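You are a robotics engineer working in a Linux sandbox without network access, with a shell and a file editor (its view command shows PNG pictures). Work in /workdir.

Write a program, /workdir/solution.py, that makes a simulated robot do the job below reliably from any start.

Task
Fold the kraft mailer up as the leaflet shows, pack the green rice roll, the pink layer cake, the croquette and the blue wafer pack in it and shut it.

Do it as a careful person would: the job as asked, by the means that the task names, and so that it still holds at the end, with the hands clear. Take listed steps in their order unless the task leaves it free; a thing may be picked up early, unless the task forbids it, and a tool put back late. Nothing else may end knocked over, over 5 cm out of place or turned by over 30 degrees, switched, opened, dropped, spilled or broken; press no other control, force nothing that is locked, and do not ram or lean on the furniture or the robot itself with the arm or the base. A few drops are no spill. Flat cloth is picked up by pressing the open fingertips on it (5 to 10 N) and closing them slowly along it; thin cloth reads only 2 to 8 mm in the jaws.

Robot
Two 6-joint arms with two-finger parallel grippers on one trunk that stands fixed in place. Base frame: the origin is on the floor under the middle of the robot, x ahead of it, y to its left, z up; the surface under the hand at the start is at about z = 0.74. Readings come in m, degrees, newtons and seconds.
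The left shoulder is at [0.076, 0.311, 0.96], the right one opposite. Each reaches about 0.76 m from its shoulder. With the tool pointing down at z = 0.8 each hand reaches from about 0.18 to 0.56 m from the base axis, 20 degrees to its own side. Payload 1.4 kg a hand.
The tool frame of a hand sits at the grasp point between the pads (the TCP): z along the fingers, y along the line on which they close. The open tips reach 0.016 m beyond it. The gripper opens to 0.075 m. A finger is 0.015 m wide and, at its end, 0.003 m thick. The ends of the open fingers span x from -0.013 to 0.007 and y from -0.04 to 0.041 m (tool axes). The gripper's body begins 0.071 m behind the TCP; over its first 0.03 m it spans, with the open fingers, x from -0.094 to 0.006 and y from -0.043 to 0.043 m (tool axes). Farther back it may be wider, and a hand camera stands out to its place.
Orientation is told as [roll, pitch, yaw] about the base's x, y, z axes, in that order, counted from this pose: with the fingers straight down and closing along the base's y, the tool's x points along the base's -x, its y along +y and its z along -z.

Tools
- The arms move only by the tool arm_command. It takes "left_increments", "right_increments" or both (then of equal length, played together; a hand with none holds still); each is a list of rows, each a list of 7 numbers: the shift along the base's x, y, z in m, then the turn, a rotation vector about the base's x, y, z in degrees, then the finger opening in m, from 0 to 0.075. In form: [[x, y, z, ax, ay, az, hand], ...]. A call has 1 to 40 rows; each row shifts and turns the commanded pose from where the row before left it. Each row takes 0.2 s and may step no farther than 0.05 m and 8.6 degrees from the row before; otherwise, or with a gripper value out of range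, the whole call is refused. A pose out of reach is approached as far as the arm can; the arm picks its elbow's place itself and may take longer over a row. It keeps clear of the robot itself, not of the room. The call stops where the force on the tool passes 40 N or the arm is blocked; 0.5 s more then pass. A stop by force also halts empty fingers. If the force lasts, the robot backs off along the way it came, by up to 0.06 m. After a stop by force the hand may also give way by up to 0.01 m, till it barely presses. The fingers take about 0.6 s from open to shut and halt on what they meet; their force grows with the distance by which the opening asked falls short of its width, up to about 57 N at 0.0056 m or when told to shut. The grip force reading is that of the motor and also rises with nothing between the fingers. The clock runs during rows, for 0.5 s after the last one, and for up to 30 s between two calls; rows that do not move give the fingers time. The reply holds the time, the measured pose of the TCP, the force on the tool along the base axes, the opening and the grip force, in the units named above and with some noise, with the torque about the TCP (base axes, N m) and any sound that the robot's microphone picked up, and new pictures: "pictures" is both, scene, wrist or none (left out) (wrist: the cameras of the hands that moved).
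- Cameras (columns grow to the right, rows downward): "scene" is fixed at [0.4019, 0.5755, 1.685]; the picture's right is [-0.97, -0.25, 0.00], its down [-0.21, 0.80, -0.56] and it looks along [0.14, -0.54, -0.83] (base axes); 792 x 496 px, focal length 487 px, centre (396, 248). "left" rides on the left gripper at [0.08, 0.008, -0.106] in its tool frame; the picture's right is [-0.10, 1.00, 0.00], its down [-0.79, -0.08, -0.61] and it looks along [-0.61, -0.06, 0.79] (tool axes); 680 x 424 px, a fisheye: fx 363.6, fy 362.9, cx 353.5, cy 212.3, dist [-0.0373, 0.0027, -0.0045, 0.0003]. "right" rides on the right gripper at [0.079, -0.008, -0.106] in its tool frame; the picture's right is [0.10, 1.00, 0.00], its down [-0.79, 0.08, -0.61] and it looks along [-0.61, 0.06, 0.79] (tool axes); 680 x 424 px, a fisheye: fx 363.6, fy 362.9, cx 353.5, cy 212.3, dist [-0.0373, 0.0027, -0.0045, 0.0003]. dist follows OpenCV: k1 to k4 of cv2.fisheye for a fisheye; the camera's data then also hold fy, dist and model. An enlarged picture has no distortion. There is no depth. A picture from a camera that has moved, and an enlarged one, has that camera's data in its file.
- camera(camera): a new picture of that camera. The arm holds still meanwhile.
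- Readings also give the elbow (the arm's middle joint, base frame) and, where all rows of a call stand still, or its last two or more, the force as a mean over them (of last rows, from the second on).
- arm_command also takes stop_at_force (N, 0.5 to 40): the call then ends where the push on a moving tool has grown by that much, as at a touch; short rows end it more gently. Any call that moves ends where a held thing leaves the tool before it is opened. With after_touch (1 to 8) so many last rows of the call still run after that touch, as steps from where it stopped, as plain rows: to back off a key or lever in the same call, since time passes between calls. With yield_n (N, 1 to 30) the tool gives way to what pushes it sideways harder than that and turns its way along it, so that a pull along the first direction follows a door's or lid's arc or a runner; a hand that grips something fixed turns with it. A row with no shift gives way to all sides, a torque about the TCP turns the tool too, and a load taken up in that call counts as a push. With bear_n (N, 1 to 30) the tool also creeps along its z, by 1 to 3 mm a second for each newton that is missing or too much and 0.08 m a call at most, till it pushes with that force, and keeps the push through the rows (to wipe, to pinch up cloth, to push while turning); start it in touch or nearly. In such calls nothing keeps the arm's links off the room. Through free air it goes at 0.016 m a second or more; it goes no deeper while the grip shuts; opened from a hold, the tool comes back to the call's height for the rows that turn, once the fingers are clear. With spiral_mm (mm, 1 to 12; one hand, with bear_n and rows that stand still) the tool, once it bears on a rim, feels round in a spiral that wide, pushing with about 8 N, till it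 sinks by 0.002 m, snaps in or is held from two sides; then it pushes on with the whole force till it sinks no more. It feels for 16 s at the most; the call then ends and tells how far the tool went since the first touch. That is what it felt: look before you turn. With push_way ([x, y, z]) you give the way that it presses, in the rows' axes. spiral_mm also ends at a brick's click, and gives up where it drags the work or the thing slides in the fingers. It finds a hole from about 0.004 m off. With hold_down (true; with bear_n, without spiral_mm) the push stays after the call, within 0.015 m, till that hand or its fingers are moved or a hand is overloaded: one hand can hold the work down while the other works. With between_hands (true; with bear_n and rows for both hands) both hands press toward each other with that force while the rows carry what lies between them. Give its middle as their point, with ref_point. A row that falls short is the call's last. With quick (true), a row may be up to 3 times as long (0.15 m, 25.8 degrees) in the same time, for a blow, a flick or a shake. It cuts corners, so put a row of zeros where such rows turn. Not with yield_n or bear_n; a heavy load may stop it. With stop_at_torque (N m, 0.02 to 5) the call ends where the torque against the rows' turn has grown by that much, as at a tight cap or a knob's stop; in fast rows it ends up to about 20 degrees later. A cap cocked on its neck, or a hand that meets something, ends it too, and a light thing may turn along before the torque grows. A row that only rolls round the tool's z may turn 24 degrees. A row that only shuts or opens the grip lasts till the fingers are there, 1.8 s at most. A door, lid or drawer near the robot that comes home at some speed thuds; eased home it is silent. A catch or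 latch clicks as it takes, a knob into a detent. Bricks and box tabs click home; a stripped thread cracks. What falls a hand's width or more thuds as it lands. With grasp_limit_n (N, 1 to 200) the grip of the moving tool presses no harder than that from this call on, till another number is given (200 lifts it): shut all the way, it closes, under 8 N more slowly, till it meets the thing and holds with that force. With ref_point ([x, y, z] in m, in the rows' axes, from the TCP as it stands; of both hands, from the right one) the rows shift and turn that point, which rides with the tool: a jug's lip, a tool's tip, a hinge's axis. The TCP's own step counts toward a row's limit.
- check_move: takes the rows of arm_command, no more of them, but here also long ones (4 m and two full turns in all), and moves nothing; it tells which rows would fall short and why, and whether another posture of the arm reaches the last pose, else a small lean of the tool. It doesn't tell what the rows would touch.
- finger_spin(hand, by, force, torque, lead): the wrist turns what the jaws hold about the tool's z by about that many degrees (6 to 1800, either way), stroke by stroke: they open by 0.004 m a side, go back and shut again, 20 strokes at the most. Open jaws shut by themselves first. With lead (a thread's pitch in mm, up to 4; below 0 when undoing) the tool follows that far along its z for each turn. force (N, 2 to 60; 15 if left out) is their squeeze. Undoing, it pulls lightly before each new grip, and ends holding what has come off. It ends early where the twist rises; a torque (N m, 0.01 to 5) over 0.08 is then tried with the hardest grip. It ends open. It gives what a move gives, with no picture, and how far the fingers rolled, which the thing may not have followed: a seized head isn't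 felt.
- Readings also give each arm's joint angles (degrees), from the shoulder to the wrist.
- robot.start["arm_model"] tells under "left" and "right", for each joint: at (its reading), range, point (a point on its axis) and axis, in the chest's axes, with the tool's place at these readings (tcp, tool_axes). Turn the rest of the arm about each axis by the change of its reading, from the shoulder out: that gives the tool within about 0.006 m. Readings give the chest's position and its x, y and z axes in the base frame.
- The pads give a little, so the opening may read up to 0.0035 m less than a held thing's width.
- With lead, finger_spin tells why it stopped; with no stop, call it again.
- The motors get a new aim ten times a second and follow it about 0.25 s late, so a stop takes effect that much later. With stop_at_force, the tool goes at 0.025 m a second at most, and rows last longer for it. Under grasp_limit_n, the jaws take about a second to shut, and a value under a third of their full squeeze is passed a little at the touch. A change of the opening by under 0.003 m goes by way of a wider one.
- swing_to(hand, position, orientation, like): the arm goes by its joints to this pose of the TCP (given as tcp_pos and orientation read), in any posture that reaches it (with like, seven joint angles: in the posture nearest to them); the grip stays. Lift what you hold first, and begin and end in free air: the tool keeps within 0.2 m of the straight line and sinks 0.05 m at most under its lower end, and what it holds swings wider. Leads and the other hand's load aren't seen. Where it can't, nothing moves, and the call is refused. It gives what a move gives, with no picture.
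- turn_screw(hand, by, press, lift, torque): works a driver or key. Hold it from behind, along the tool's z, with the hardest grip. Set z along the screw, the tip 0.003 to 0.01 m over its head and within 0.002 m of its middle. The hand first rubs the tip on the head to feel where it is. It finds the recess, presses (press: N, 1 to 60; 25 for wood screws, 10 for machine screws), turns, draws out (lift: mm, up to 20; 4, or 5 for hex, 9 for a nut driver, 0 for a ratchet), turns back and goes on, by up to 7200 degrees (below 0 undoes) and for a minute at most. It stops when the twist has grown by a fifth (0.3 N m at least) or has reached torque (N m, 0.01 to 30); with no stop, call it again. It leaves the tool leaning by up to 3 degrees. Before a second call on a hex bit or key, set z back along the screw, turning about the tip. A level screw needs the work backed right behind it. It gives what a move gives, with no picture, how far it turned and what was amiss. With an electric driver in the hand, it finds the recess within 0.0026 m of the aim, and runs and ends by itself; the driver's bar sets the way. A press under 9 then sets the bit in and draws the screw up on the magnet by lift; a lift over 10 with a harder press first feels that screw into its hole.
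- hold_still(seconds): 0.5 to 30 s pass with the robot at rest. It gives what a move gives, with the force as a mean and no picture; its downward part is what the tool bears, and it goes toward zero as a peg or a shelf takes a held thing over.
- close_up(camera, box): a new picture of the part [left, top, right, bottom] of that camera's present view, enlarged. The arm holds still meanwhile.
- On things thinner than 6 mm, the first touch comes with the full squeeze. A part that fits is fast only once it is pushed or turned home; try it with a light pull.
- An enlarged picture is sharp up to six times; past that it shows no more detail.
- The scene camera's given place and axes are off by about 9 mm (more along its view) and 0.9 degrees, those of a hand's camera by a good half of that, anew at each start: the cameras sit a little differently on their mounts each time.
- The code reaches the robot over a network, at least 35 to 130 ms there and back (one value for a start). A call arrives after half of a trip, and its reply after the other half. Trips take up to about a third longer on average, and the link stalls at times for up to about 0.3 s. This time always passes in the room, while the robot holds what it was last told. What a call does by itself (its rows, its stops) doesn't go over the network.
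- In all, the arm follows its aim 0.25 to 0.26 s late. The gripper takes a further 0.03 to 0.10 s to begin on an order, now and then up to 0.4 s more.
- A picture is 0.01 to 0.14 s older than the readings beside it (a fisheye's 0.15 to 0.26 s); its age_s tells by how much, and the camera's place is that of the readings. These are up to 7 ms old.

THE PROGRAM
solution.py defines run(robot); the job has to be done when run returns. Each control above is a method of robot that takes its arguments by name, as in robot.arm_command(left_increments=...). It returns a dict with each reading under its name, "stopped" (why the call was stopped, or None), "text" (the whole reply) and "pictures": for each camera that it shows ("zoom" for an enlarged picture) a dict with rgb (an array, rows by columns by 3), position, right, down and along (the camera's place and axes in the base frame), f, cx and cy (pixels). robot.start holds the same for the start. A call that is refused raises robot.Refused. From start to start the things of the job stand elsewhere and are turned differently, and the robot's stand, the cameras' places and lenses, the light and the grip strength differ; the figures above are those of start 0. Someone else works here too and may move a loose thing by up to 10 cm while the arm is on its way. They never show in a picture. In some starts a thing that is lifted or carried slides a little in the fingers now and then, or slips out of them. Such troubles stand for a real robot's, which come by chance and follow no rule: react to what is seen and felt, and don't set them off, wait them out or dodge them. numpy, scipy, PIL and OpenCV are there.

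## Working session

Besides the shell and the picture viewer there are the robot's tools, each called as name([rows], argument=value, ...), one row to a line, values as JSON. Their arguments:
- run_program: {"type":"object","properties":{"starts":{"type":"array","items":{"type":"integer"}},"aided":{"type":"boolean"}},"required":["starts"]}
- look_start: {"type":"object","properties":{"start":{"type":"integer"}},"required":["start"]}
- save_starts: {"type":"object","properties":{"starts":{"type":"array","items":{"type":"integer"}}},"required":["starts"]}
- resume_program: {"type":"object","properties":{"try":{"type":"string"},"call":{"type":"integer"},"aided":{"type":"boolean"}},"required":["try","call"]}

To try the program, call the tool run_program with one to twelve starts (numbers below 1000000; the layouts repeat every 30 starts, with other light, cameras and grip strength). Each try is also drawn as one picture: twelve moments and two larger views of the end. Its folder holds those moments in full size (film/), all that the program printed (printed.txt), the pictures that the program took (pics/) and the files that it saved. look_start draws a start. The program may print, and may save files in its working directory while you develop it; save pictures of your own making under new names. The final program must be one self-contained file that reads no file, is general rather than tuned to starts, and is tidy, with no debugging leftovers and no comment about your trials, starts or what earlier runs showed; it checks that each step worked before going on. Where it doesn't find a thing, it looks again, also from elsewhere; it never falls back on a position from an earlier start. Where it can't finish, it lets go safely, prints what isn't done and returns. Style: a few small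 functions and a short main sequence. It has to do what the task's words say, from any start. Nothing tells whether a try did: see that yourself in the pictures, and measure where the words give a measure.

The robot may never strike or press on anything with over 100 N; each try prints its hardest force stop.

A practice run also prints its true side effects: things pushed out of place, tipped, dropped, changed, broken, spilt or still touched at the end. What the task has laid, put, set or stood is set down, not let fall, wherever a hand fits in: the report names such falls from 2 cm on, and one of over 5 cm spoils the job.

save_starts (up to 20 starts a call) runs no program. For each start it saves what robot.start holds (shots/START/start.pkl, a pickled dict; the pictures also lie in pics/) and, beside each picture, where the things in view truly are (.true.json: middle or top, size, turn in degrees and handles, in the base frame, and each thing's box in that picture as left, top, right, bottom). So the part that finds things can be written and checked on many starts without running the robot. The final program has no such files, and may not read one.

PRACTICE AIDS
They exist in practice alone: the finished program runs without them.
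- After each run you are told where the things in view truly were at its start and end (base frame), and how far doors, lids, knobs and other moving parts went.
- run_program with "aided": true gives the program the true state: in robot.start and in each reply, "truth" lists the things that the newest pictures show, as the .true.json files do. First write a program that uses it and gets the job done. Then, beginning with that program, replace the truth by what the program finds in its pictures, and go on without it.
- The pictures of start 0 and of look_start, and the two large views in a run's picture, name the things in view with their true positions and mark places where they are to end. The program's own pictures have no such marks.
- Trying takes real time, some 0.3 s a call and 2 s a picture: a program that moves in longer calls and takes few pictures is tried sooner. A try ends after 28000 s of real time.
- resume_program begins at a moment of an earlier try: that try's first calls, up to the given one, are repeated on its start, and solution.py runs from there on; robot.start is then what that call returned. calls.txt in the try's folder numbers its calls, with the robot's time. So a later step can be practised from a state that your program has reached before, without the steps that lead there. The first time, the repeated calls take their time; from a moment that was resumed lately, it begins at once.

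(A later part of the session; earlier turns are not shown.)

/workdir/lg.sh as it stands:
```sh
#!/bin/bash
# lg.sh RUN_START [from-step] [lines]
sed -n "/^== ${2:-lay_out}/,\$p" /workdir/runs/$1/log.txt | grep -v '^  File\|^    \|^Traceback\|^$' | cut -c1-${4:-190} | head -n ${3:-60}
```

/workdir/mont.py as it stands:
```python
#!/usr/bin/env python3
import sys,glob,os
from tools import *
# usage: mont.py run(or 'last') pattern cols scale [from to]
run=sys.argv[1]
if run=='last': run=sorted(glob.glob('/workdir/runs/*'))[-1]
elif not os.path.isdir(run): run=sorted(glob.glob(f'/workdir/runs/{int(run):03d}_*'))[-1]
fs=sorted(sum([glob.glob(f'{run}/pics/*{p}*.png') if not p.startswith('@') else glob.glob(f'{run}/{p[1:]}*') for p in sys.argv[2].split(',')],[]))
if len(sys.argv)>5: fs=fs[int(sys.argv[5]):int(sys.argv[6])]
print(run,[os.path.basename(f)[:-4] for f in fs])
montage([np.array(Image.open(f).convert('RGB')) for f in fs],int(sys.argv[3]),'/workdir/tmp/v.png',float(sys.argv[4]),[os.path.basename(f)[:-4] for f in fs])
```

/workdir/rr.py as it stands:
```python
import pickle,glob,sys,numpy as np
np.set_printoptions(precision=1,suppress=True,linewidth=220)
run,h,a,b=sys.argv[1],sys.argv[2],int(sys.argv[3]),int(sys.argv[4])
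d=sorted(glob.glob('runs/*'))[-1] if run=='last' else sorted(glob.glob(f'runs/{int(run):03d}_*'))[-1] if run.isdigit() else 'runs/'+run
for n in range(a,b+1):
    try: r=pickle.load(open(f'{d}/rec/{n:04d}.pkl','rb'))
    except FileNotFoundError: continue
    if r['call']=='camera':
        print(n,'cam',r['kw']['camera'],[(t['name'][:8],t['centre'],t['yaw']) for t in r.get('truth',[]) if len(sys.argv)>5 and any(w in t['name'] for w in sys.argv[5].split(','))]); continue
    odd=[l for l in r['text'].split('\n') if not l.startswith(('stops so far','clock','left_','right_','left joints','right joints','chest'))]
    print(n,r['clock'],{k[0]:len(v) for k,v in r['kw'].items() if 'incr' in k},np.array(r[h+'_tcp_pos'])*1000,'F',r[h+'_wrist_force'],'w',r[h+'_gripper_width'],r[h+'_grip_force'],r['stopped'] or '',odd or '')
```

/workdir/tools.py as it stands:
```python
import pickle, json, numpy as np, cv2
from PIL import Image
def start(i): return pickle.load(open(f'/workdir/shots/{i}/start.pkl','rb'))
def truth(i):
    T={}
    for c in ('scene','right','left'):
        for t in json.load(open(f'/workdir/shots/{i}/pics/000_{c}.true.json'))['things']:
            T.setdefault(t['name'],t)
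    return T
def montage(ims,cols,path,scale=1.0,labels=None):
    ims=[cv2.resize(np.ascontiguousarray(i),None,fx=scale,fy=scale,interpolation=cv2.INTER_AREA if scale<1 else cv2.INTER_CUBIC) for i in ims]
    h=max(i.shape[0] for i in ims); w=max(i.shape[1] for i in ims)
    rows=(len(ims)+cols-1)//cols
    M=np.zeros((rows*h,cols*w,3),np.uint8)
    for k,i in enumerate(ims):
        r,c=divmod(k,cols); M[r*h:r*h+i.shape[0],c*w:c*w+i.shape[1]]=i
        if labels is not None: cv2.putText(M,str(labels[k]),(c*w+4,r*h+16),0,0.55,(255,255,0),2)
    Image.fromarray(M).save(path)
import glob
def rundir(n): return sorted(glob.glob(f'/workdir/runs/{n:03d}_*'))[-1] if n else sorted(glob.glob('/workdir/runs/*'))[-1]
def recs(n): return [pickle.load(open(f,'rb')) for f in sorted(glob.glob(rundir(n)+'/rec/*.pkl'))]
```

```bash
cd /workdir; ./lg.sh 080_start25 first_side 60 220; echo; ./lg.sh 080_start11 first_side 40 220
```

```text
== first_side 133
140 l138 0.99 E(397,-154,256) T-E(-2,-10,-1) tilt1 back 87/91 feR 99/89 beR 91/91
149 peek E(397,-154,256) T-E(-4,-15,-1) feL 90/92 beL 90/95 oL 90/90 tL 72/90 iL 108/90 | tip [-82. -17.  11.] aim [-89. -15.  10.] F [-1. -3. 15.] 0.0063 0
153 peek E(397,-154,256) T-E(-3,-15,-1) tL 73/90 iL 107/90 feR 96/89 | tip [-82. -17.  10.] aim [-89. -15.  10.] F [-1. -3. 17.] 0.006 0
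157 peek E(397,-154,256) T-E(-3,-15,-1) tL 77/90 iL 103/90 | tip [-81. -17.   9.] aim [-89. -15.  10.] F [ 1. -2. 21.] 0.0061 0
161 peek E(397,-154,256) T-E(-3,-15,-1) tL 84/90 iL 96/90 | tip [-81. -18.   7.] aim [-89. -15.  10.] F [-0. -5. 25.] 0.0062 0
RETRY first_side the tabs of the left wall did not click home
  ! 162 stopped in row 2 (left hand): the force on the tool passed its limit at 40 N (the readings heard: click, click
169 l141 r203 s184 0.94 E(388,-131,254) T-E(-2,-7,-2) tL 90/90 iL 90/90
RETRY first_side the left hand missed the panel that it was to pinch
181 l108 r159 s208 0.93 E(394,-156,255) T-E(-3,-8,-1)
191 l121 0.99 E(391,-152,255) T-E(-2,-7,-2) beR 88/90
200 peek E(391,-152,255) T-E(0,-9,-3) back 90/89 | tip [-89. -23.   2.] aim [-89. -15.  10.] F [-1. -3. 15.] 0.006 0
204 peek E(391,-152,255) T-E(0,-9,-3) | tip [-88. -23.   1.] aim [-89. -15.  10.] F [-1. -3. 18.] 0.0061 0
208 peek E(391,-152,255) T-E(0,-9,-3) | tip [-88. -24.   0.] aim [-89. -15.  10.] F [ 0. -2. 21.] 0.0062 0
212 peek E(391,-152,255) T-E(0,-9,-3) | tip [-88. -24.  -1.] aim [-89. -15.  10.] F [-2. -4. 27.] 0.0061 0
RETRY first_side the tabs of the left wall did not click home
221 l143 r151 s216 0.93 E(388,-155,260) T-E(-3,-8,-2) beR 94/92
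FAILED the tabs of the left wall did not click home

== first_side 133
140 r126 0.98 E(418,41,-88) T-E(2,7,1) tilt1 back 87/88 feL 98/89 beL 91/90
149 peek E(418,41,-88) T-E(2,9,2) feL 97/89 feR 90/94 beR 90/100 oR 90/90 tR 69/90 iR 111/90 | tip [ 81. -17.  13.] aim [ 89. -15.  10.] F [ 2. -2. 15.] 0.006 0
153 peek E(418,41,-88) T-E(2,9,2) feL 97/89 beR 90/100 tR 70/90 iR 110/90 | tip [ 82. -16.  12.] aim [ 89. -15.  10.] F [ 0. -2. 19.] 0.006 0
157 peek E(418,41,-88) T-E(2,9,2) feL 97/89 beR 90/100 tR 71/90 iR 110/90 | tip [ 81. -17.  11.] aim [ 89. -15.  10.] F [ 3. -4. 23.] 0.0058 0
161 peek E(418,41,-88) T-E(2,9,2) feL 97/89 beR 90/100 tR 72/90 iR 108/90 | tip [ 82. -19.   9.] aim [ 89. -15.  10.] F [ 0. -4. 27.] 0.0057 0
RETRY first_side the tabs of the right wall did not click home
170 l180 r152 s196 0.88 E(419,52,-87) T-E(2,1,0) feL 96/89 tR 79/90
  ! 173  heard: click, click
RETRY first_side the right hand missed the panel that it was to pinch
182 l184 r146 s199 0.90 E(421,70,-89) T-E(2,2,0) feL 96/88 tR 89/90
192 r109 0.93 E(421,62,-91) T-E(3,8,1) tilt1 feL 96/88 iR 90/90
201 peek E(421,62,-91) T-E(3,6,1) feL 96/88 beR 90/100 | tip [ 83. -18.  10.] aim [ 89. -15.  10.] F [ 1. -1. 14.] 0.0062 0
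205 peek E(421,62,-91) T-E(4,6,1) feL 96/88 beR 90/100 | tip [ 83. -18.   9.] aim [ 89. -15.  10.] F [ 2. -2. 17.] 0.0064 0
209 peek E(421,62,-91) T-E(4,6,1) feL 96/88 beR 90/100 | tip [ 83. -18.   8.] aim [ 89. -15.  10.] F [ 1. -0. 22.] 0.006 0
213 peek E(421,62,-91) T-E(4,6,1) feL 96/88 beR 90/100 | tip [ 83. -19.   7.] aim [ 89. -15.  10.] F [ 1. -3. 24.] 0.0057 0
RETRY first_side the tabs of the right wall did not click home
  ! 216 stopped in row 3 (right hand): the force on the tool passed its limit at 40 N (the reading 
221 l132 r159 s205 0.90 E(410,35,-86) T-E(2,1,0) beR 90/100
FAILED the tabs of the right wall did not click home
```

```bash
cd /workdir; ./lg.sh 080_start3 first_side 30 220; echo;  ./lg.sh 080_start8 first_side 30 220; echo; ./lg.sh 080_start23 first_side 30 220
```

```text
== first_side 154
161 r168 0.99 E(416,35,-88) T-E(4,-5,-1) back 88/88 beL 90/90 beR 101/90
  ! 169  heard: click, click
170 peek E(416,35,-88) T-E(5,-1,-3) feL 98/90 feR 90/93 beR 90/90 oR 90/90 tR 89/90 iR 92/90 | tip [ 87. -13.  12.] aim [ 89. -15.  10.] F [ 1. -1. 13.] 0.0066 2
== second_side 173
174 l143 0.99 E(415,39,-89) T-E(4,-6,-1)
  ! 182  heard: click, click
183 peek E(415,39,-89) T-E(6,-10,-1) feL 90/90 oL 90/90 tL 88/90 iL 92/90 | tip [-84. -15.  11.] aim [-89. -15.  10.] F [-1. -2. 13.] 0.0062 2
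== centre_box 186
192 l155 r154 s197 0.75 E(439,-5,-89) T-E(3,-7,-1)
== pack 192
pick green rice roll 0.06 (array([426.9, 475.4, 753.5]), -18, np.float64(0.9)) [0.443, 0.464, 0.754] 161.0
pick green rice roll 0.026 (array([427.3, 475.7, 753.5]), -18, np.float64(0.89)) [0.443, 0.464, 0.754] 161.0
204 l100 1.00 E(437,-10,-89) T-E(5,-2,-1)
held green rice roll 0.0277 (array([ 2.5, -3.5,  6.5]), -89, np.float64(0.93))
213 l108 1.00 E(437,-8,-89) T-E(5,-4,-1)
packed green rice roll (array([-36.1,  31.5,  12. ]), -89, np.float64(0.96))
pick pink layer cake 0.06 (array([397.7, 399.6, 753.5]), -27, np.float64(0.89)) [0.412, 0.391, 0.754] 152.0
pick pink layer cake 0.026 (array([397. , 401. , 753.5]), -27, np.float64(0.88)) [0.412, 0.391, 0.754] 152.0
227 l100 1.00 E(435,-6,-89) T-E(7,-6,-1)
held pink layer cake 0.0315 (array([ 2.1, -0.9,  6.5]), 88, np.float64(0.86))
  ! 229  the left forearm leant on something, up to 7 N
  ! 230  the left forearm leant on something, up to 6 N
231 l104 1.00 E(435,-7,-89) T-E(7,-5,-1)
held pink layer cake 0.0315 (array([ 1.4, -0.6,  6.5]), 89, np.float64(0.88))
  ! 233  the left forearm leant on something, up to 8 N
  ! 234  the left forearm leant on something, up to 7 N
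235 l106 1.00 E(435,-7,-88) T-E(7,-6,-2)
held pink layer cake 0.0315 (array([ 2.2, -0.7,  6.5]), 87, np.float64(0.85))
244 l118 1.00 E(442,-11,-82) T-E(8,-7,-1)

== first_side 141
148 l147 0.99 E(409,-130,257) T-E(-0,-7,-1) tilt1 back 88/90 feR 97/89 beR 90/90
  ! 153 stopped in row 22 (left hand): the held thing left the tool; the commanded pose is now the 
  ! 157  heard: click, click
158 peek E(409,-130,257) T-E(-5,-10,-1) feL 90/92 beL 90/95 oL 90/90 tL 89/90 iL 91/90 feR 97/89 | tip [-83. -14.   4.] aim [-89. -15.  10.] F [ 0. -2. 11.] 0.0064 2
== second_side 161
162 r122 0.99 E(398,-131,258) T-E(4,-2,-2) tilt1 feR 96/89
  ! 167 stopped in row 22 (right hand): the held thing left the tool; the commanded pose is now th 
  ! 171  heard: click, click
172 peek E(398,-131,258) T-E(4,-0,-2) feR 90/89 oR 90/90 tR 88/90 iR 92/90 | tip [ 85. -13.   7.] aim [ 89. -15.  10.] F [-1. -1. 12.] 0.0065 2
== centre_box 175
181 l196 r180 s57 0.54 E(445,-3,269) T-E(2,-7,-1)
== pack 181
pick green rice roll 0.06 (array([413.1, 212.5, 753.5]), -31, np.float64(0.92)) [0.423, 0.206, 0.754] -32.0
pick green rice roll 0.026 (array([414.3, 211.7, 753.5]), -31, np.float64(0.89)) [0.423, 0.206, 0.754] -32.0
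193 l127 1.00 E(444,-6,269) T-E(3,-4,-1)
held green rice roll 0.0276 (array([ 6.9, -3. ,  6.5]), -89, np.float64(0.82))
202 l152 1.00 E(446,-6,269) T-E(0,-4,-1)
packed green rice roll (array([-39.4,  28.4,  12. ]), -91, np.float64(0.93))
pick pink layer cake 0.06 (array([457.2, 277.8, 753.5]), -41, np.float64(0.87)) [0.47, 0.27, 0.754] -41.0
pick pink layer cake 0.026 (array([457.7, 278.4, 753.5]), -40, np.float64(0.86)) [0.47, 0.27, 0.754] -41.0
216 l93 1.00 E(443,-5,269) T-E(3,-5,-1)
held pink layer cake 0.0319 (array([ 4.8, -0.5,  6.5]), 84, np.float64(0.85))
225 l127 1.00 E(447,-5,276) T-E(3,-9,-2) lid -2/-0
packed pink layer cake (array([-36.8, -26.1,  12. ]), -84, np.float64(0.94))
pick croquette 0.06 (array([ 528.4, -572.6,  753.5]), 72, np.float64(0.96)) [0.525, -0.572, 0.754] 71.0
pick croquette 0.026 (array([ 527.6, -574.2,  753.5]), 72, np.float64(0.93)) [0.525, -0.572, 0.754] 71.0
239 r37 0.99 E(449,-2,276) T-E(1,-12,-2)
held croquette 0.0271 (array([3.7, 0.1, 6.5]), -85, np.float64(0.97))
243 r31 1.00 E(451,0,276) T-E(-0,-14,-2)

== first_side 141
148 l169 0.99 E(428,-41,-92) T-E(-8,-8,-1) tilt1 back 89/90 beL 101/91 feR 97/89 beR 90/90
  ! 156  heard: click, click
157 peek E(428,-41,-92) T-E(-8,-10,-1) feL 90/89 beL 90/91 oL 90/90 tL 89/90 iL 92/90 feR 98/89 | tip [-84. -14.  13.] aim [-89. -15.  10.] F [-1. -3. 15.] 0.0066 2
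== second_side 160
161 r149 0.99 E(421,-46,-92) T-E(-3,-4,-1) feR 96/89
  ! 169  heard: click, click
170 peek E(421,-46,-92) T-E(-2,0,-1) feR 90/89 oR 90/90 tR 88/90 iR 92/90 | tip [ 85. -14.  10.] aim [ 89. -15.  10.] F [ 1. -2. 15.] 0.0064 2
== centre_box 173
179 l198 r208 s104 0.66 E(447,7,-91) T-E(-8,-4,-1)
== pack 179
pick green rice roll 0.06 (array([481.1, 364.2, 753.5]), -28, np.float64(0.92)) [0.479, 0.357, 0.754] 151.0
pick green rice roll 0.026 (array([484. , 364.1, 753.5]), -28, np.float64(0.93)) [0.479, 0.357, 0.754] 151.0
191 l112 1.00 E(446,5,-91) T-E(-7,-2,-1)
held green rice roll 0.0274 (array([ 2.2, -1.8,  6.5]), -89, np.float64(0.93))
200 l140 1.00 E(449,5,-91) T-E(-10,-3,-1)
packed green rice roll (array([-40.5,  30.2,  12. ]), -91, np.float64(0.97))
pick pink layer cake 0.06 (array([438.4, 296.2, 753.5]), -37, np.float64(0.88)) [0.435, 0.29, 0.754] 142.0
pick pink layer cake 0.026 (array([439.8, 296.2, 753.5]), -37, np.float64(0.87)) [0.435, 0.29, 0.754] 142.0
214 l101 1.00 E(446,7,-91) T-E(-7,-5,-1)
held pink layer cake 0.0315 (array([ 2.1, -0.1,  6.5]), 86, np.float64(0.83))
  ! 216  the left forearm leant on something, up to 7 N
  ! 217  the left forearm leant on something, up to 7 N
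218 l101 1.00 E(446,7,-90) T-E(-8,-5,-1)
held pink layer cake 0.0315 (array([ 2.5, -0.2,  6.5]), 87, np.float64(0.84))
227 l126 1.00 E(451,2,-84) T-E(-7,-6,-1)
packed pink layer cake (array([-38. , -22.2,  12. ]), -82, np.float64(0.93))
pick croquette 0.06 (array([ 643.8, -484. ,  753.5]), -72, np.float64(0.97)) [0.631, -0.482, 0.754] -72.0
pick croquette 0.06 (array([ 645.2, -484.9,  753.5]), -72, np.float64(0.97)) [0.631, -0.482, 0.754] -72.0
  MISS 258 right 0.004 [-12.  36.  58.  88.  89. -18.]
```

```bash
cd /workdir; cat tmp/tr.py; python tmp/tr.py 080_start11 140 200 "right outer wall,right wall top,right inner wall,right front ear,right back ear,front wall,back wall"; python tmp/tr.py 080_start25 140 185 "left outer wall,left wall top,left inner wall,front wall,back wall"
```

```text
import pickle,glob,sys
run,a,b=sys.argv[1],int(sys.argv[2]),int(sys.argv[3]); keys=sys.argv[4].split(',')
for n in range(a,b+1):
    try: r=pickle.load(open(f'/workdir/runs/{run}/rec/{n:04d}.pkl','rb'))
    except FileNotFoundError: continue
    if r.get('truth') and r.get('pictures'):
        print(n,[(t['name'].replace('kraft mailer ',''),t.get('now',t.get('centre'))) for t in r['truth'] if any(t['name'].endswith(k) for k in keys)])
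140 [('back wall', 86.7), ('front wall', 91.5), ('right back ear', 100.6)]
149 [('right front ear', 89.6), ('right outer wall', 89.9), ('right inner wall', 111.0), ('right wall top', 69.1), ('right back ear', 89.6), ('front wall', 91.3)]
153 [('right front ear', 89.6), ('right outer wall', 89.9), ('right inner wall', 110.4), ('right wall top', 69.8), ('right back ear', 89.6), ('front wall', 91.3)]
157 [('right front ear', 89.6), ('right outer wall', 89.9), ('right inner wall', 109.5), ('right wall top', 70.7), ('right back ear', 89.6), ('front wall', 91.3)]
161 [('right front ear', 89.6), ('right outer wall', 89.9), ('right inner wall', 108.1), ('right wall top', 72.1), ('right back ear', 89.6), ('front wall', 91.3)]
168 [('right wall top', 79.4), ('right front ear', 89.5)]
169 [('right wall top', 79.4), ('right outer wall', 89.6)]
170 [('right wall top', 79.4), ('right outer wall', 89.6)]
180 [('right wall top', 89.3)]
181 [('right wall top', 89.3)]
182 [('right wall top', 89.3)]
192 [('back wall', 89.0), ('front wall', 91.2), ('right inner wall', 90.1)]
140 [('back wall', 87.0), ('front wall', 91.3)]
149 [('left outer wall', 90.1), ('left inner wall', 108.2), ('left wall top', 72.1), ('front wall', 91.2)]
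153 [('left outer wall', 90.0), ('left inner wall', 107.4), ('left wall top', 72.9), ('front wall', 91.2)]
157 [('left outer wall', 90.0), ('left inner wall', 103.4), ('left wall top', 77.0), ('front wall', 91.2)]
161 [('left outer wall', 90.0), ('left inner wall', 96.5), ('left wall top', 83.9), ('front wall', 91.2)]
167 [('left wall top', 89.7), ('left outer wall', 89.6)]
168 [('left wall top', 89.7), ('left outer wall', 89.6), ('left inner wall', 89.6)]
169 [('left wall top', 89.7), ('left outer wall', 89.6), ('left inner wall', 89.6)]
179 [('left wall top', 91.1)]
180 [('left wall top', 91.1)]
181 [('left wall top', 91.1)]
```

```bash
cd /workdir; grep -h -E "peek .*\] 0\.00[0-9]+ [0-9]$" runs/07[0-9]_start*/log.txt runs/080_start*/log.txt | sed -E 's/^([0-9]+) peek E\([^)]*\) (T-E\([^)]*\))?/\1 /' | grep -oE "(^[0-9]+|t[LR] [0-9]+|i[LR] [0-9]+|tip \[[^]]*\]|F \[[^]]*\]|0\.00[0-9]+ [0-9]$)" | tr '\n' ' ' | sed -E 's/(0\.00[0-9]+ [0-9]) /\1\n/g' | head -100
```

```text
138 tR 0 tip [ 90. -14.  14.] F [ 2. -1. 19.] 0.0021 0
142 tR 0 tip [ 90. -16.  13.] F [ 3. -2. 22.] 0.0018 0
146 tR 0 tip [ 90. -17.  13.] F [ 1. -2. 26.] 0.0014 0
150 tR 0 tip [ 91. -19.   9.] F [ 2. -2. 28.] 0.0017 0
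210 tR 86 iR 94 tip [ 83. -14.   8.] F [-2. -0. 12.] 0.0064 0
214 tip [ 87. -18.   7.] F [ 4. -4. 17.] 0.0059 2
227 tL 88 iL 92 tip [-84. -14.   7.] F [ 3. -2. 14.] 0.0067 2
190 tR 85 iR 95 tip [ 90. -19.   8.] F [-0. -1. 13.] 0.006 0
194 tR 88 iR 92 tip [ 91. -21.   7.] F [ 1. -2. 16.] 0.0061 2
207 tL 88 iL 92 tip [-83. -16.   8.] F [ 0. -2. 15.] 0.0062 2
154 tL 89 iL 92 tip [-83. -12.  14.] F [-1. -3. 16.] 0.0062 2
167 tR 90 iR 91 tip [ 83. -14.  12.] F [ 0. -3. 16.] 0.0066 2
184 tR 69 iR 111 tip [ 87. -18.   7.] F [ 0. -2. 14.] 0.0066 0
188 tR 70 iR 110 tip [ 87. -19.   6.] F [ 1. -1. 17.] 0.0066 0
192 tR 71 iR 109 tip [ 88. -19.   6.] F [-1. -2. 23.] 0.0061 0
196 tR 72 iR 108 tip [ 91. -21.   3.] F [ 1. -3. 27.] 0.0062 0
149 tR 69 iR 111 tip [ 81. -17.  13.] F [ 2. -2. 15.] 0.006 0
153 tR 70 iR 110 tip [ 82. -16.  12.] F [ 0. -2. 19.] 0.006 0
157 tR 71 iR 110 tip [ 81. -17.  11.] F [ 3. -4. 23.] 0.0058 0
161 tR 72 iR 108 tip [ 82. -19.   9.] F [ 0. -4. 27.] 0.0057 0
201 tip [ 83. -18.  10.] F [ 1. -1. 14.] 0.0062 0
205 tip [ 83. -18.   9.] F [ 2. -2. 17.] 0.0064 0
209 tip [ 83. -18.   8.] F [ 1. -0. 22.] 0.006 0
213 tip [ 83. -19.   7.] F [ 1. -3. 24.] 0.0057 0
157 tL 89 iL 92 tip [-84. -14.  13.] F [-1. -3. 15.] 0.0066 2
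170 tR 88 iR 92 tip [ 85. -14.  10.] F [ 1. -2. 15.] 0.0064 2
149 tL 72 iL 108 tip [-82. -17.  11.] F [-1. -3. 15.] 0.0063 0
153 tL 73 iL 107 tip [-82. -17.  10.] F [-1. -3. 17.] 0.006 0
157 tL 77 iL 103 tip [-81. -17.   9.] F [ 1. -2. 21.] 0.0061 0
161 tL 84 iL 96 tip [-81. -18.   7.] F [-0. -5. 25.] 0.0062 0
200 tip [-89. -23.   2.] F [-1. -3. 15.] 0.006 0
204 tip [-88. -23.   1.] F [-1. -3. 18.] 0.0061 0
208 tip [-88. -24.   0.] F [ 0. -2. 21.] 0.0062 0
212 tip [-88. -24.  -1.] F [-2. -4. 27.] 0.0061 0
170 tR 89 iR 92 tip [ 87. -13.  12.] F [ 1. -1. 13.] 0.0066 2
183 tL 88 iL 92 tip [-84. -15.  11.] F [-1. -2. 13.] 0.0062 2
158 tL 89 iL 91 tip [-83. -14.   4.] F [ 0. -2. 11.] 0.0064 2
172 tR 88 iR 92 tip [ 85. -13.   7.] F [-1. -1. 12.] 0.0065 2
```

```bash
cd /workdir; ./lg.sh 080_start0 turn_round 70 230
```

```text
== turn_round 58
66 l180 0.99 E(432,-7,-76) T-E(9,4,-0) front 78/78 back 78/78
71 l203 r211 0.99 E(438,-3,-75) T-E(8,2,-0)
== raise_front 71
77 r217 0.99 E(424,4,-90) T-E(8,2,-1) front 90/90 back 75/75
84 peek E(424,4,-90) T-E(27,9,-10) front 72/90 | tip [-84. -13.   8.] aim [-66.   5.  25.] F [-3. -9. 18.]
RETRY raise_front the finger slid off the front wall
94 l194 r192 s170 0.75>0.86 JUMP {'x': 15, 'yaw': -6, 'front': -30} E(443,14,-100) T-E(7,-1,-0)
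100 r241 1.00 E(426,-1,-90) T-E(7,-0,-0) front 90/90
  ! 105 stopped in row 11 (left hand): the force on the tool passed its limit at 40 N (the reading 
RETRY raise_front a hand was stopped on its way
114 l183 r174 s174 0.75>0.88 JUMP {'x': 15, 'y': -8, 'yaw': -6, 'front': -30} E(447,5,-100) T-E(7,-1,-1)
120 r227 0.99 E(427,0,-90) T-E(6,-1,-0)
127 peek E(427,0,-90) T-E(11,1,-1) front 164/89 feL -75/0 feR -80/1 | tip [-74.  -1.  20.] aim [-66.   5.  25.] F [-4. -9. 20.]
129 l99 0.98 E(428,-1,-91) T-E(10,2,-0) front 98/93 feL -42/-34 feR -45/-35
== first_ears 134
135 r178 0.98 E(429,1,-90) T-E(10,-0,-1) front 90/89 feL -42/-35 feR -45/-35
139 peek E(429,1,-90) T-E(10,2,0) feL -42/-35 feR -45/-35 beR 161/-1 | tip [57. 54. 12.] aim [50. 56. 17.] F [ 1. -2.  1.]
141 r148 0.99 E(430,3,-90) T-E(9,0,0) feL -42/-35 feR -45/-36 beR 94/89
145 peek E(430,3,-90) T-E(6,-2,-2) feL -42/-35 feR 172/-36 | tip [ 55. -49.  21.] aim [ 50. -48.  27.] F [2. 5. 0.]
147 r136 1.00 E(431,4,-91) T-E(7,-2,-0) feL -42/-35 feR 97/89
151 l151 r229 0.99 E(432,7,-90) T-E(6,-5,-1) feR 97/87
== second_ears 151
156 l221 0.91>0.95 JUMP {'y': 8} E(454,28,-91) T-E(5,-3,-1) feR 97/87
160 peek E(454,28,-91) T-E(7,-5,-2) back 53/75 beL 172/-1 feR 97/87 | tip [-54.  63.  21.] aim [-50.  55.  17.] F [-2. -3.  2.]
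162 l170 0.99 E(454,28,-92) T-E(7,-4,-1) beL 101/90 feR 97/87
166 peek E(454,28,-92) T-E(6,-3,0) back 59/60 feL 172/-37 beL 101/90 feR 97/87 | tip [-53. -55.  25.] aim [-50. -49.  27.] F [0. 5. 0.]
168 l138 1.00 E(454,29,-91) T-E(6,-4,-1) feL 96/88 beL 101/89 feR 97/87
== first_side 168
175 r182 0.99 E(451,28,-89) T-E(11,-4,-2) front 79/92 back 90/89 feL 96/88 beL 89/90
184 peek E(451,28,-89) T-E(12,-2,-3) feL 96/88 feR 90/87 beR 90/91 oR 90/90 tR 69/90 iR 111/90 | tip [ 87. -18.   7.] aim [ 89. -15.  10.] F [ 0. -2. 14.] 0.0066 0
188 peek E(451,28,-89) T-E(12,-2,-3) feL 96/88 tR 70/90 iR 110/90 | tip [ 87. -19.   6.] aim [ 89. -15.  10.] F [ 1. -1. 17.] 0.0066 0
192 peek E(451,28,-89) T-E(12,-3,-3) feL 96/88 tR 71/90 iR 109/90 | tip [ 88. -19.   6.] aim [ 89. -15.  10.] F [-1. -2. 23.] 0.0061 0
196 peek E(451,28,-89) T-E(12,-4,-3) feL 96/88 tR 72/90 iR 108/90 | tip [ 91. -21.   3.] aim [ 89. -15.  10.] F [ 1. -3. 27.] 0.0062 0
RETRY first_side the tabs of the right wall did not click home
205 l24 r33 s6 -0.14>0.40 JUMP {'x': -45, 'y': -82, 'front': -23} E(405,-53,-85) T-E(-75,60,-21) tilt74 front 83/77 feL 96/88 feR 87/87 oR 52/90 tR 41/90 iR 64/90
  ! 208 stopped in row 2 (right hand): the held thing left the tool; the commanded pose is now the 
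RETRY first_side the right hand missed the panel that it was to pinch
218 l56 r8 s20 0.37>0.44 JUMP {'y': 30, 'yaw': -24, 'front': -15, 'back ear L': -105} E(394,-22,-115) T-E(-44,74,-4) tilt78 front 84/72 back 78/87 feL 95/87 beL 90/-15 tR 32/90 iR 64/90
220 l63 r8 0.58>0.58 JUMP {'back': -15} E(392,-21,-116) T-E(-42,73,-3) tilt78 front 84/72 back 78/68 feL 95/85 beL 90/-12 tR 32/90 iR 64/90
RETRY first_side the right hand missed the panel that it was to pinch
232 l79 r8 s21 0.43>0.44 JUMP {'back': 30} E(399,-19,-116) T-E(-26,79,-2) tilt84 front 84/71 feL 95/87 beL 90/-11 oR 52/90 tR 33/90 iR 64/90
FAILED the right hand missed the panel that it was to pinch
```

```bash
cd /workdir; ./lg.sh 080_start29 turn_round 50 230; echo; ./lg.sh 080_start22 raise_back 50 230
```

```text
== turn_round 74
82 r147 0.99 E(430,9,-105) T-E(4,-6,-1) front 78/78 back 82/82
87 l205 r175 0.99 E(434,9,-105) T-E(3,-6,-1)
== raise_front 87
93 l205 1.00 E(425,-0,-90) T-E(3,-6,-0) front 88/91
100 peek E(425,-0,-90) T-E(17,-9,7) front 116/91 back 78/80 | tip [ 74. -14.  15.] aim [66.  5. 25.] F [ 2. -9. 22.]
  ! 101 stopped in row 4 (right hand): the held thing left the tool; the commanded pose is now the 
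103 r41 0.82>0.94 JUMP {'x': 15, 'yaw': 6} E(447,-1,-81) T-E(0,-10,0) front 68/90 feL 0/-20 feR 0/-28
== first_ears 108
109 l140 0.96 E(447,-6,-80) T-E(7,-7,0) front 89/91 back 76/77 feL 0/-18 feR 0/-27
113 peek E(447,-6,-80) T-E(8,-9,-1) back 79/77 feL 0/-18 beL 20/-5 feR 0/-27 | tip [-56.  57.  16.] aim [-50.  54.  17.] F [-1. -1.  0.]
115 l191 0.95 E(452,-12,-81) T-E(3,-3,-0) feL 0/-18 beL 20/89 feR 0/-26
119 peek E(452,-12,-81) T-E(2,-3,1) feL 172/-18 beL 20/89 feR 0/-26 | tip [-54. -50.  23.] aim [-50. -47.  27.] F [-1.  4.  0.]
121 l117 1.00 E(453,-13,-80) T-E(1,-2,-1) feL 96/90 beL 20/89 feR 0/-27
125 l138 r140 0.93 E(459,-14,-80) T-E(5,2,1) feL 96/89 beL 20/90 feR 0/-28
== second_ears 125
130 r185 0.97 E(461,-13,-82) T-E(-3,-1,-0) back 76/78 feL 172/89 beL 20/90 feR 0/-28
  MISS 130 right 0.021 [   1.   45.   84.   34.   48. -118.]
134 peek E(461,-13,-82) T-E(-2,3,2) back 50/78 feL 172/89 beR 172/-4 | tip [52. 57. 17.] aim [50. 53. 16.] F [ 1. -4.  2.]
  MISS 134 right 0.008 [   4.   29.  110.   21.   49. -118.]
136 r104 0.94 E(460,-14,-81) T-E(-1,4,0) feL 172/89 feR 0/-27 beR 101/90
140 peek E(460,-14,-81) T-E(-2,3,0) back 61/64 feL 172/89 beL 20/90 feR 172/-27 beR 101/90 | tip [ 48. -50.  23.] aim [ 50. -47.  27.] F [-0.  4. -0.]
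142 r128 1.00 E(459,-13,-82) T-E(-2,2,1) feL 172/89 beL 20/90 feR 96/88 beR 101/89
== first_side 142
149 l107 0.91 E(456,-8,-81) T-E(3,-2,0) front 68/92 back 91/91 feL 104/89 feR 96/88 beR 91/90
RETRY first_side the fingers did not catch the left wall
164 l136 r170 s104 0.74 E(463,-7,-80) T-E(-1,-1,-1) feL 90/90 beL 20/90 tL 20/-2
174 l72 0.86 E(464,-10,-79) T-E(0,4,-1) front 64/93 feL 85/90
RETRY first_side the fingers did not catch the left wall
189 l175 r193 s109 0.71>0.75 JUMP {'front': -30} E(459,-6,-77) T-E(-0,-2,-0) feL 91/91 beL 20/89 tL 21/4
199 l96 0.89 E(455,-2,-77) T-E(5,-5,0) front 62/92
RETRY first_side the fingers did not catch the left wall
214 l175 r195 s110 0.70>0.75 JUMP {'front': -30} E(459,-2,-76) T-E(0,-2,0) beL 20/88 tL 21/6 iL -0/7
FAILED the fingers did not catch the left wall

== raise_back 59
62 l141 r137 0.97 E(412,-90,4) T-E(4,4,-0)
65 peek E(412,-90,4) T-E(5,-15,-0) tilt5 front 16/46 | tip [ -2. -98.   9.] aim [   0. -100.    2.] F [-0. -0.  8.]
73 l52 r80 0.83>0.97 JUMP {'y': -15, 'yaw': 3} E(408,-116,4) T-E(9,10,-0) front 30/45 back 3/3 lid 3/1
  ! 74  the right forearm leant on something, up to 4 N
  ! 75  the right forearm leant on something, up to 4 N
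76 peek E(408,-116,4) T-E(9,9,-0) front 30/45 back 143/3 lid -13/1 beL -11/-1 beR -11/-0 | tip [-1. 17. 34.] aim [ 0. 19. 24.] F [-1.  5.  6.]
  ! 77  the right forearm leant on something, up to 7 N
82 l63 r39 0.99 E(407,-117,4) T-E(10,10,0) front 30/45 back 83/82 lid 0/-0 beL -1/-5 beR -1/-2
== turn_round 82
90 l186 1.00 E(437,18,-73) T-E(7,7,1) front 77/78 back 80/80
95 l215 r206 0.98 E(440,21,-73) T-E(7,5,1)
== raise_front 95
101 r233 0.96 E(422,23,-88) T-E(7,5,1) front 89/88
108 peek E(422,23,-88) T-E(9,7,2) front 164/88 feL -77/1 feR -80/0 | tip [-70.   1.  22.] aim [-66.   5.  25.] F [-2. -8. 17.]
110 l106 0.97 E(424,22,-88) T-E(8,8,2) front 116/92 feL -44/-26 feR -45/-23
RETRY raise_front the left hand missed the panel that it was to pinch
121 l185 r227 s156 0.89>0.89 JUMP {'front ear R': -15} E(425,29,-87) T-E(5,4,0) feL -44/-31
127 r214 0.98 E(419,23,-87) T-E(6,4,1) front 90/91 back 76/77 feL -44/-31
134 peek E(419,23,-87) T-E(8,5,1) front 164/91 feL -76/-31 feR -80/-44 | tip [-71.   5.  23.] aim [-66.   5.  25.] F [-2. -6. 17.]
136 l115 0.98 E(421,23,-87) T-E(6,5,1) front 116/95 feL -44/-28 feR -46/-25
RETRY raise_front the left hand missed the panel that it was to pinch
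147 l183 r228 s160 0.88>0.89 JUMP {'front ear R': -15} E(422,27,-87) T-E(5,3,1) feL -44/-34
153 r219 0.98 E(419,21,-88) T-E(5,3,1) front 90/90 feL -44/-35
160 peek E(419,21,-88) T-E(7,4,2) front 164/90 feL -75/-35 feR -80/-45 | tip [-72.   5.  23.] aim [-66.   5.  25.] F [-2. -6. 15.]
162 l117 0.97 E(420,20,-87) T-E(6,5,1) front 117/94 feL -44/-27 feR -46/-22
RETRY raise_front the left hand missed the panel that it was to pinch
173 l188 r221 s161 0.87>0.88 JUMP {'front ear R': -15} E(421,26,-87) T-E(4,3,0) feL -44/-30
FAILED the left hand missed the panel that it was to pinch
```

```bash
cd /workdir; ls runs/080_start29/ov | sed -n 20,50p | tr '\n' ' '; python mont.py runs/080_start29 @ov/0100,@ov/0103,@ov/0109,@ov/0113,@ov/0115,@ov/0125_l 3 0.75
```

```text
0057_peek.jpg 0065_left.jpg 0065_right.jpg 0068_peek.jpg 0074_left.jpg 0074_right.jpg 0082_right.jpg 0087_left.jpg 0087_right.jpg 0093_left.jpg 0100_peek.jpg 0103_right.jpg 0109_left.jpg 0113_peek.jpg 0115_left.jpg 0119_peek.jpg 0121_left.jpg 0125_left.jpg 0125_right.jpg 0130_right.jpg 0134_peek.jpg 0136_right.jpg 0140_peek.jpg 0142_right.jpg 0149_left.jpg 0164_left.jpg 0164_right.jpg 0164_scene.jpg 0174_left.jpg 0189_left.jpg 0189_right.jpg runs/080_start29 ['0100_peek', '0103_right', '0109_left', '0113_peek', '0115_left', '0125_left']
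```

View /workdir/tmp/v.png

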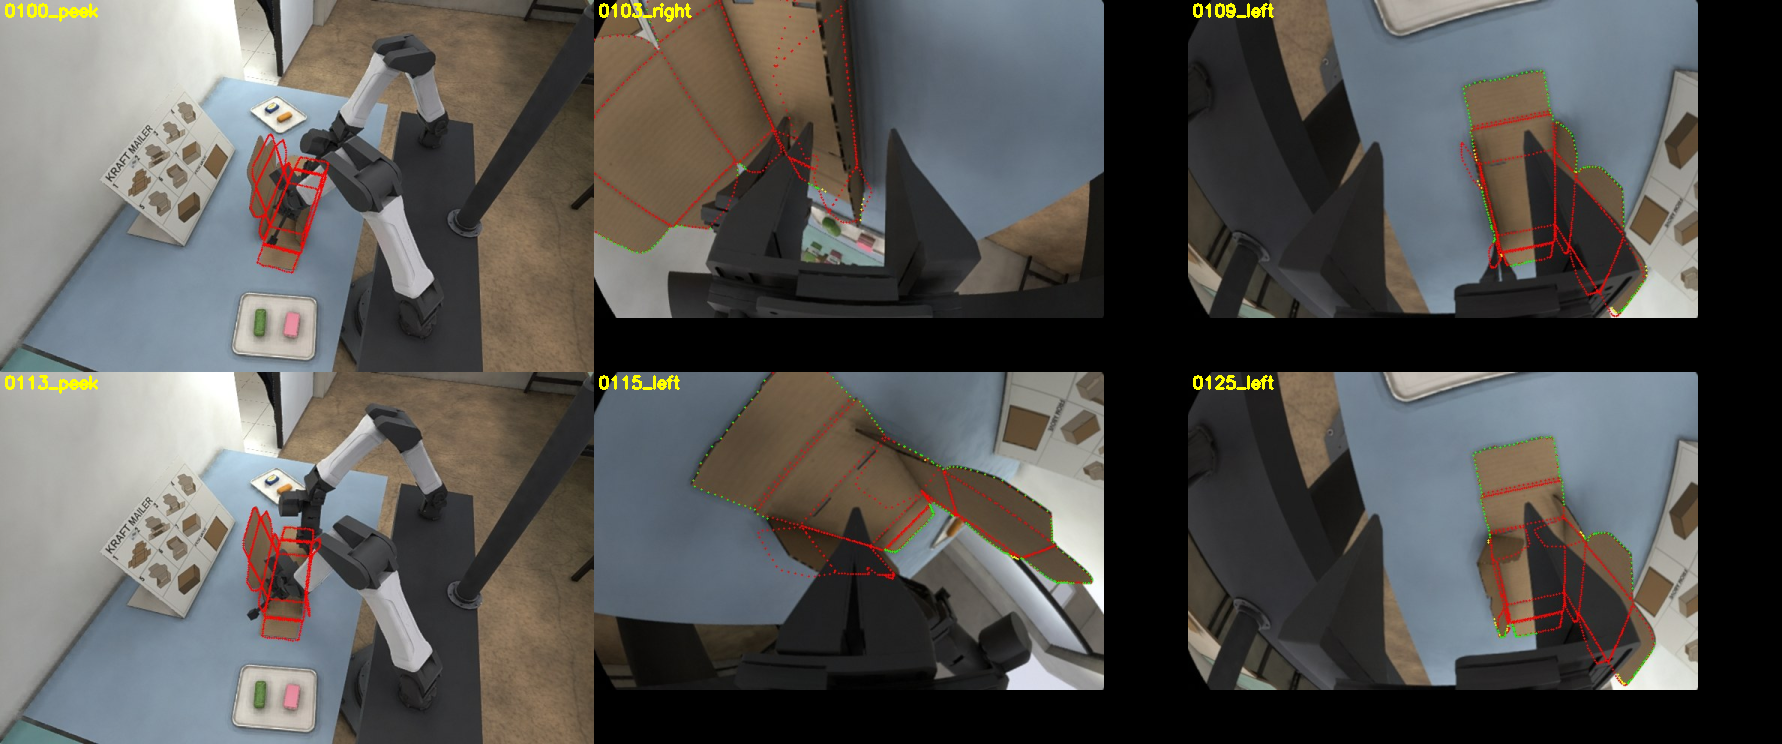

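```bash
cd /workdir; ls runs/080_start29; python tmp/tr.py 080_start29 66 130 "left back ear,left outer wall,back wall,front wall"; python rr.py 080_start29 left 109 115; python mont.py runs/080_start29 @ov/0109,@ov/0115 2 1.4
```

```text
bp
calls.txt
ck
film
film.png
log.txt
ov
pics
printed.txt
rec
solution.py
68 [('back wall', 145.5), ('front wall', 29.3), ('left outer wall', 0.0), ('left back ear', -16.4)]
73 [('front wall', 29.4), ('back wall', 85.4), ('left outer wall', 0.0), ('left back ear', -3.9)]
74 [('front wall', 29.4), ('back wall', 85.4), ('left outer wall', 0.0), ('left back ear', -3.9)]
82 [('front wall', 77.6), ('left outer wall', 0.5), ('back wall', 81.6), ('left back ear', -3.9)]
86 []
87 []
93 [('front wall', 88.5), ('back wall', 79.2)]
100 [('front wall', 115.9), ('back wall', 78.4), ('left outer wall', 0.0), ('left back ear', -3.9)]
103 [('front wall', 67.6), ('back wall', 76.7), ('left outer wall', 0.0), ('left back ear', -3.9)]
109 [('front wall', 89.3), ('back wall', 75.7)]
113 [('left back ear', 20.5), ('front wall', 89.3), ('left outer wall', 0.0), ('back wall', 78.8)]
115 [('front wall', 89.3), ('left back ear', 20.5), ('left outer wall', 0.0)]
119 [('front wall', 89.1), ('left outer wall', 0.0), ('left back ear', 20.5), ('back wall', 78.8)]
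121 [('front wall', 89.2), ('left outer wall', 0.0), ('left back ear', 20.5)]
124 [('left back ear', 20.5), ('left outer wall', 0.0)]
125 [('left back ear', 20.5), ('left outer wall', 0.0)]
130 [('front wall', 89.0), ('left outer wall', 0.3), ('left back ear', 20.5), ('back wall', 76.1)]
109 cam left []
110 226.9 {'l': 11} [496.7 147.7 766.8] F [-2.9, 3.2, 1.4] w 0.0 42.2  
111 229.5 {'l': 10} [486.2  62.  765.4] F [-2.5, 0.8, 1.4] w 0.0 42.1  
112 235.1 {} [486.8  63.  765.7] F [-1.2, 0.8, 0.2] w 0.0 42.3  
113 cam scene []
114 237.6 {'l': 9} [425.2 169.3 831.6] F [2.9, -1.5, -1.4] w 0.0 42.0  
115 cam left []
runs/080_start29 ['0109_left', '0115_left']
```

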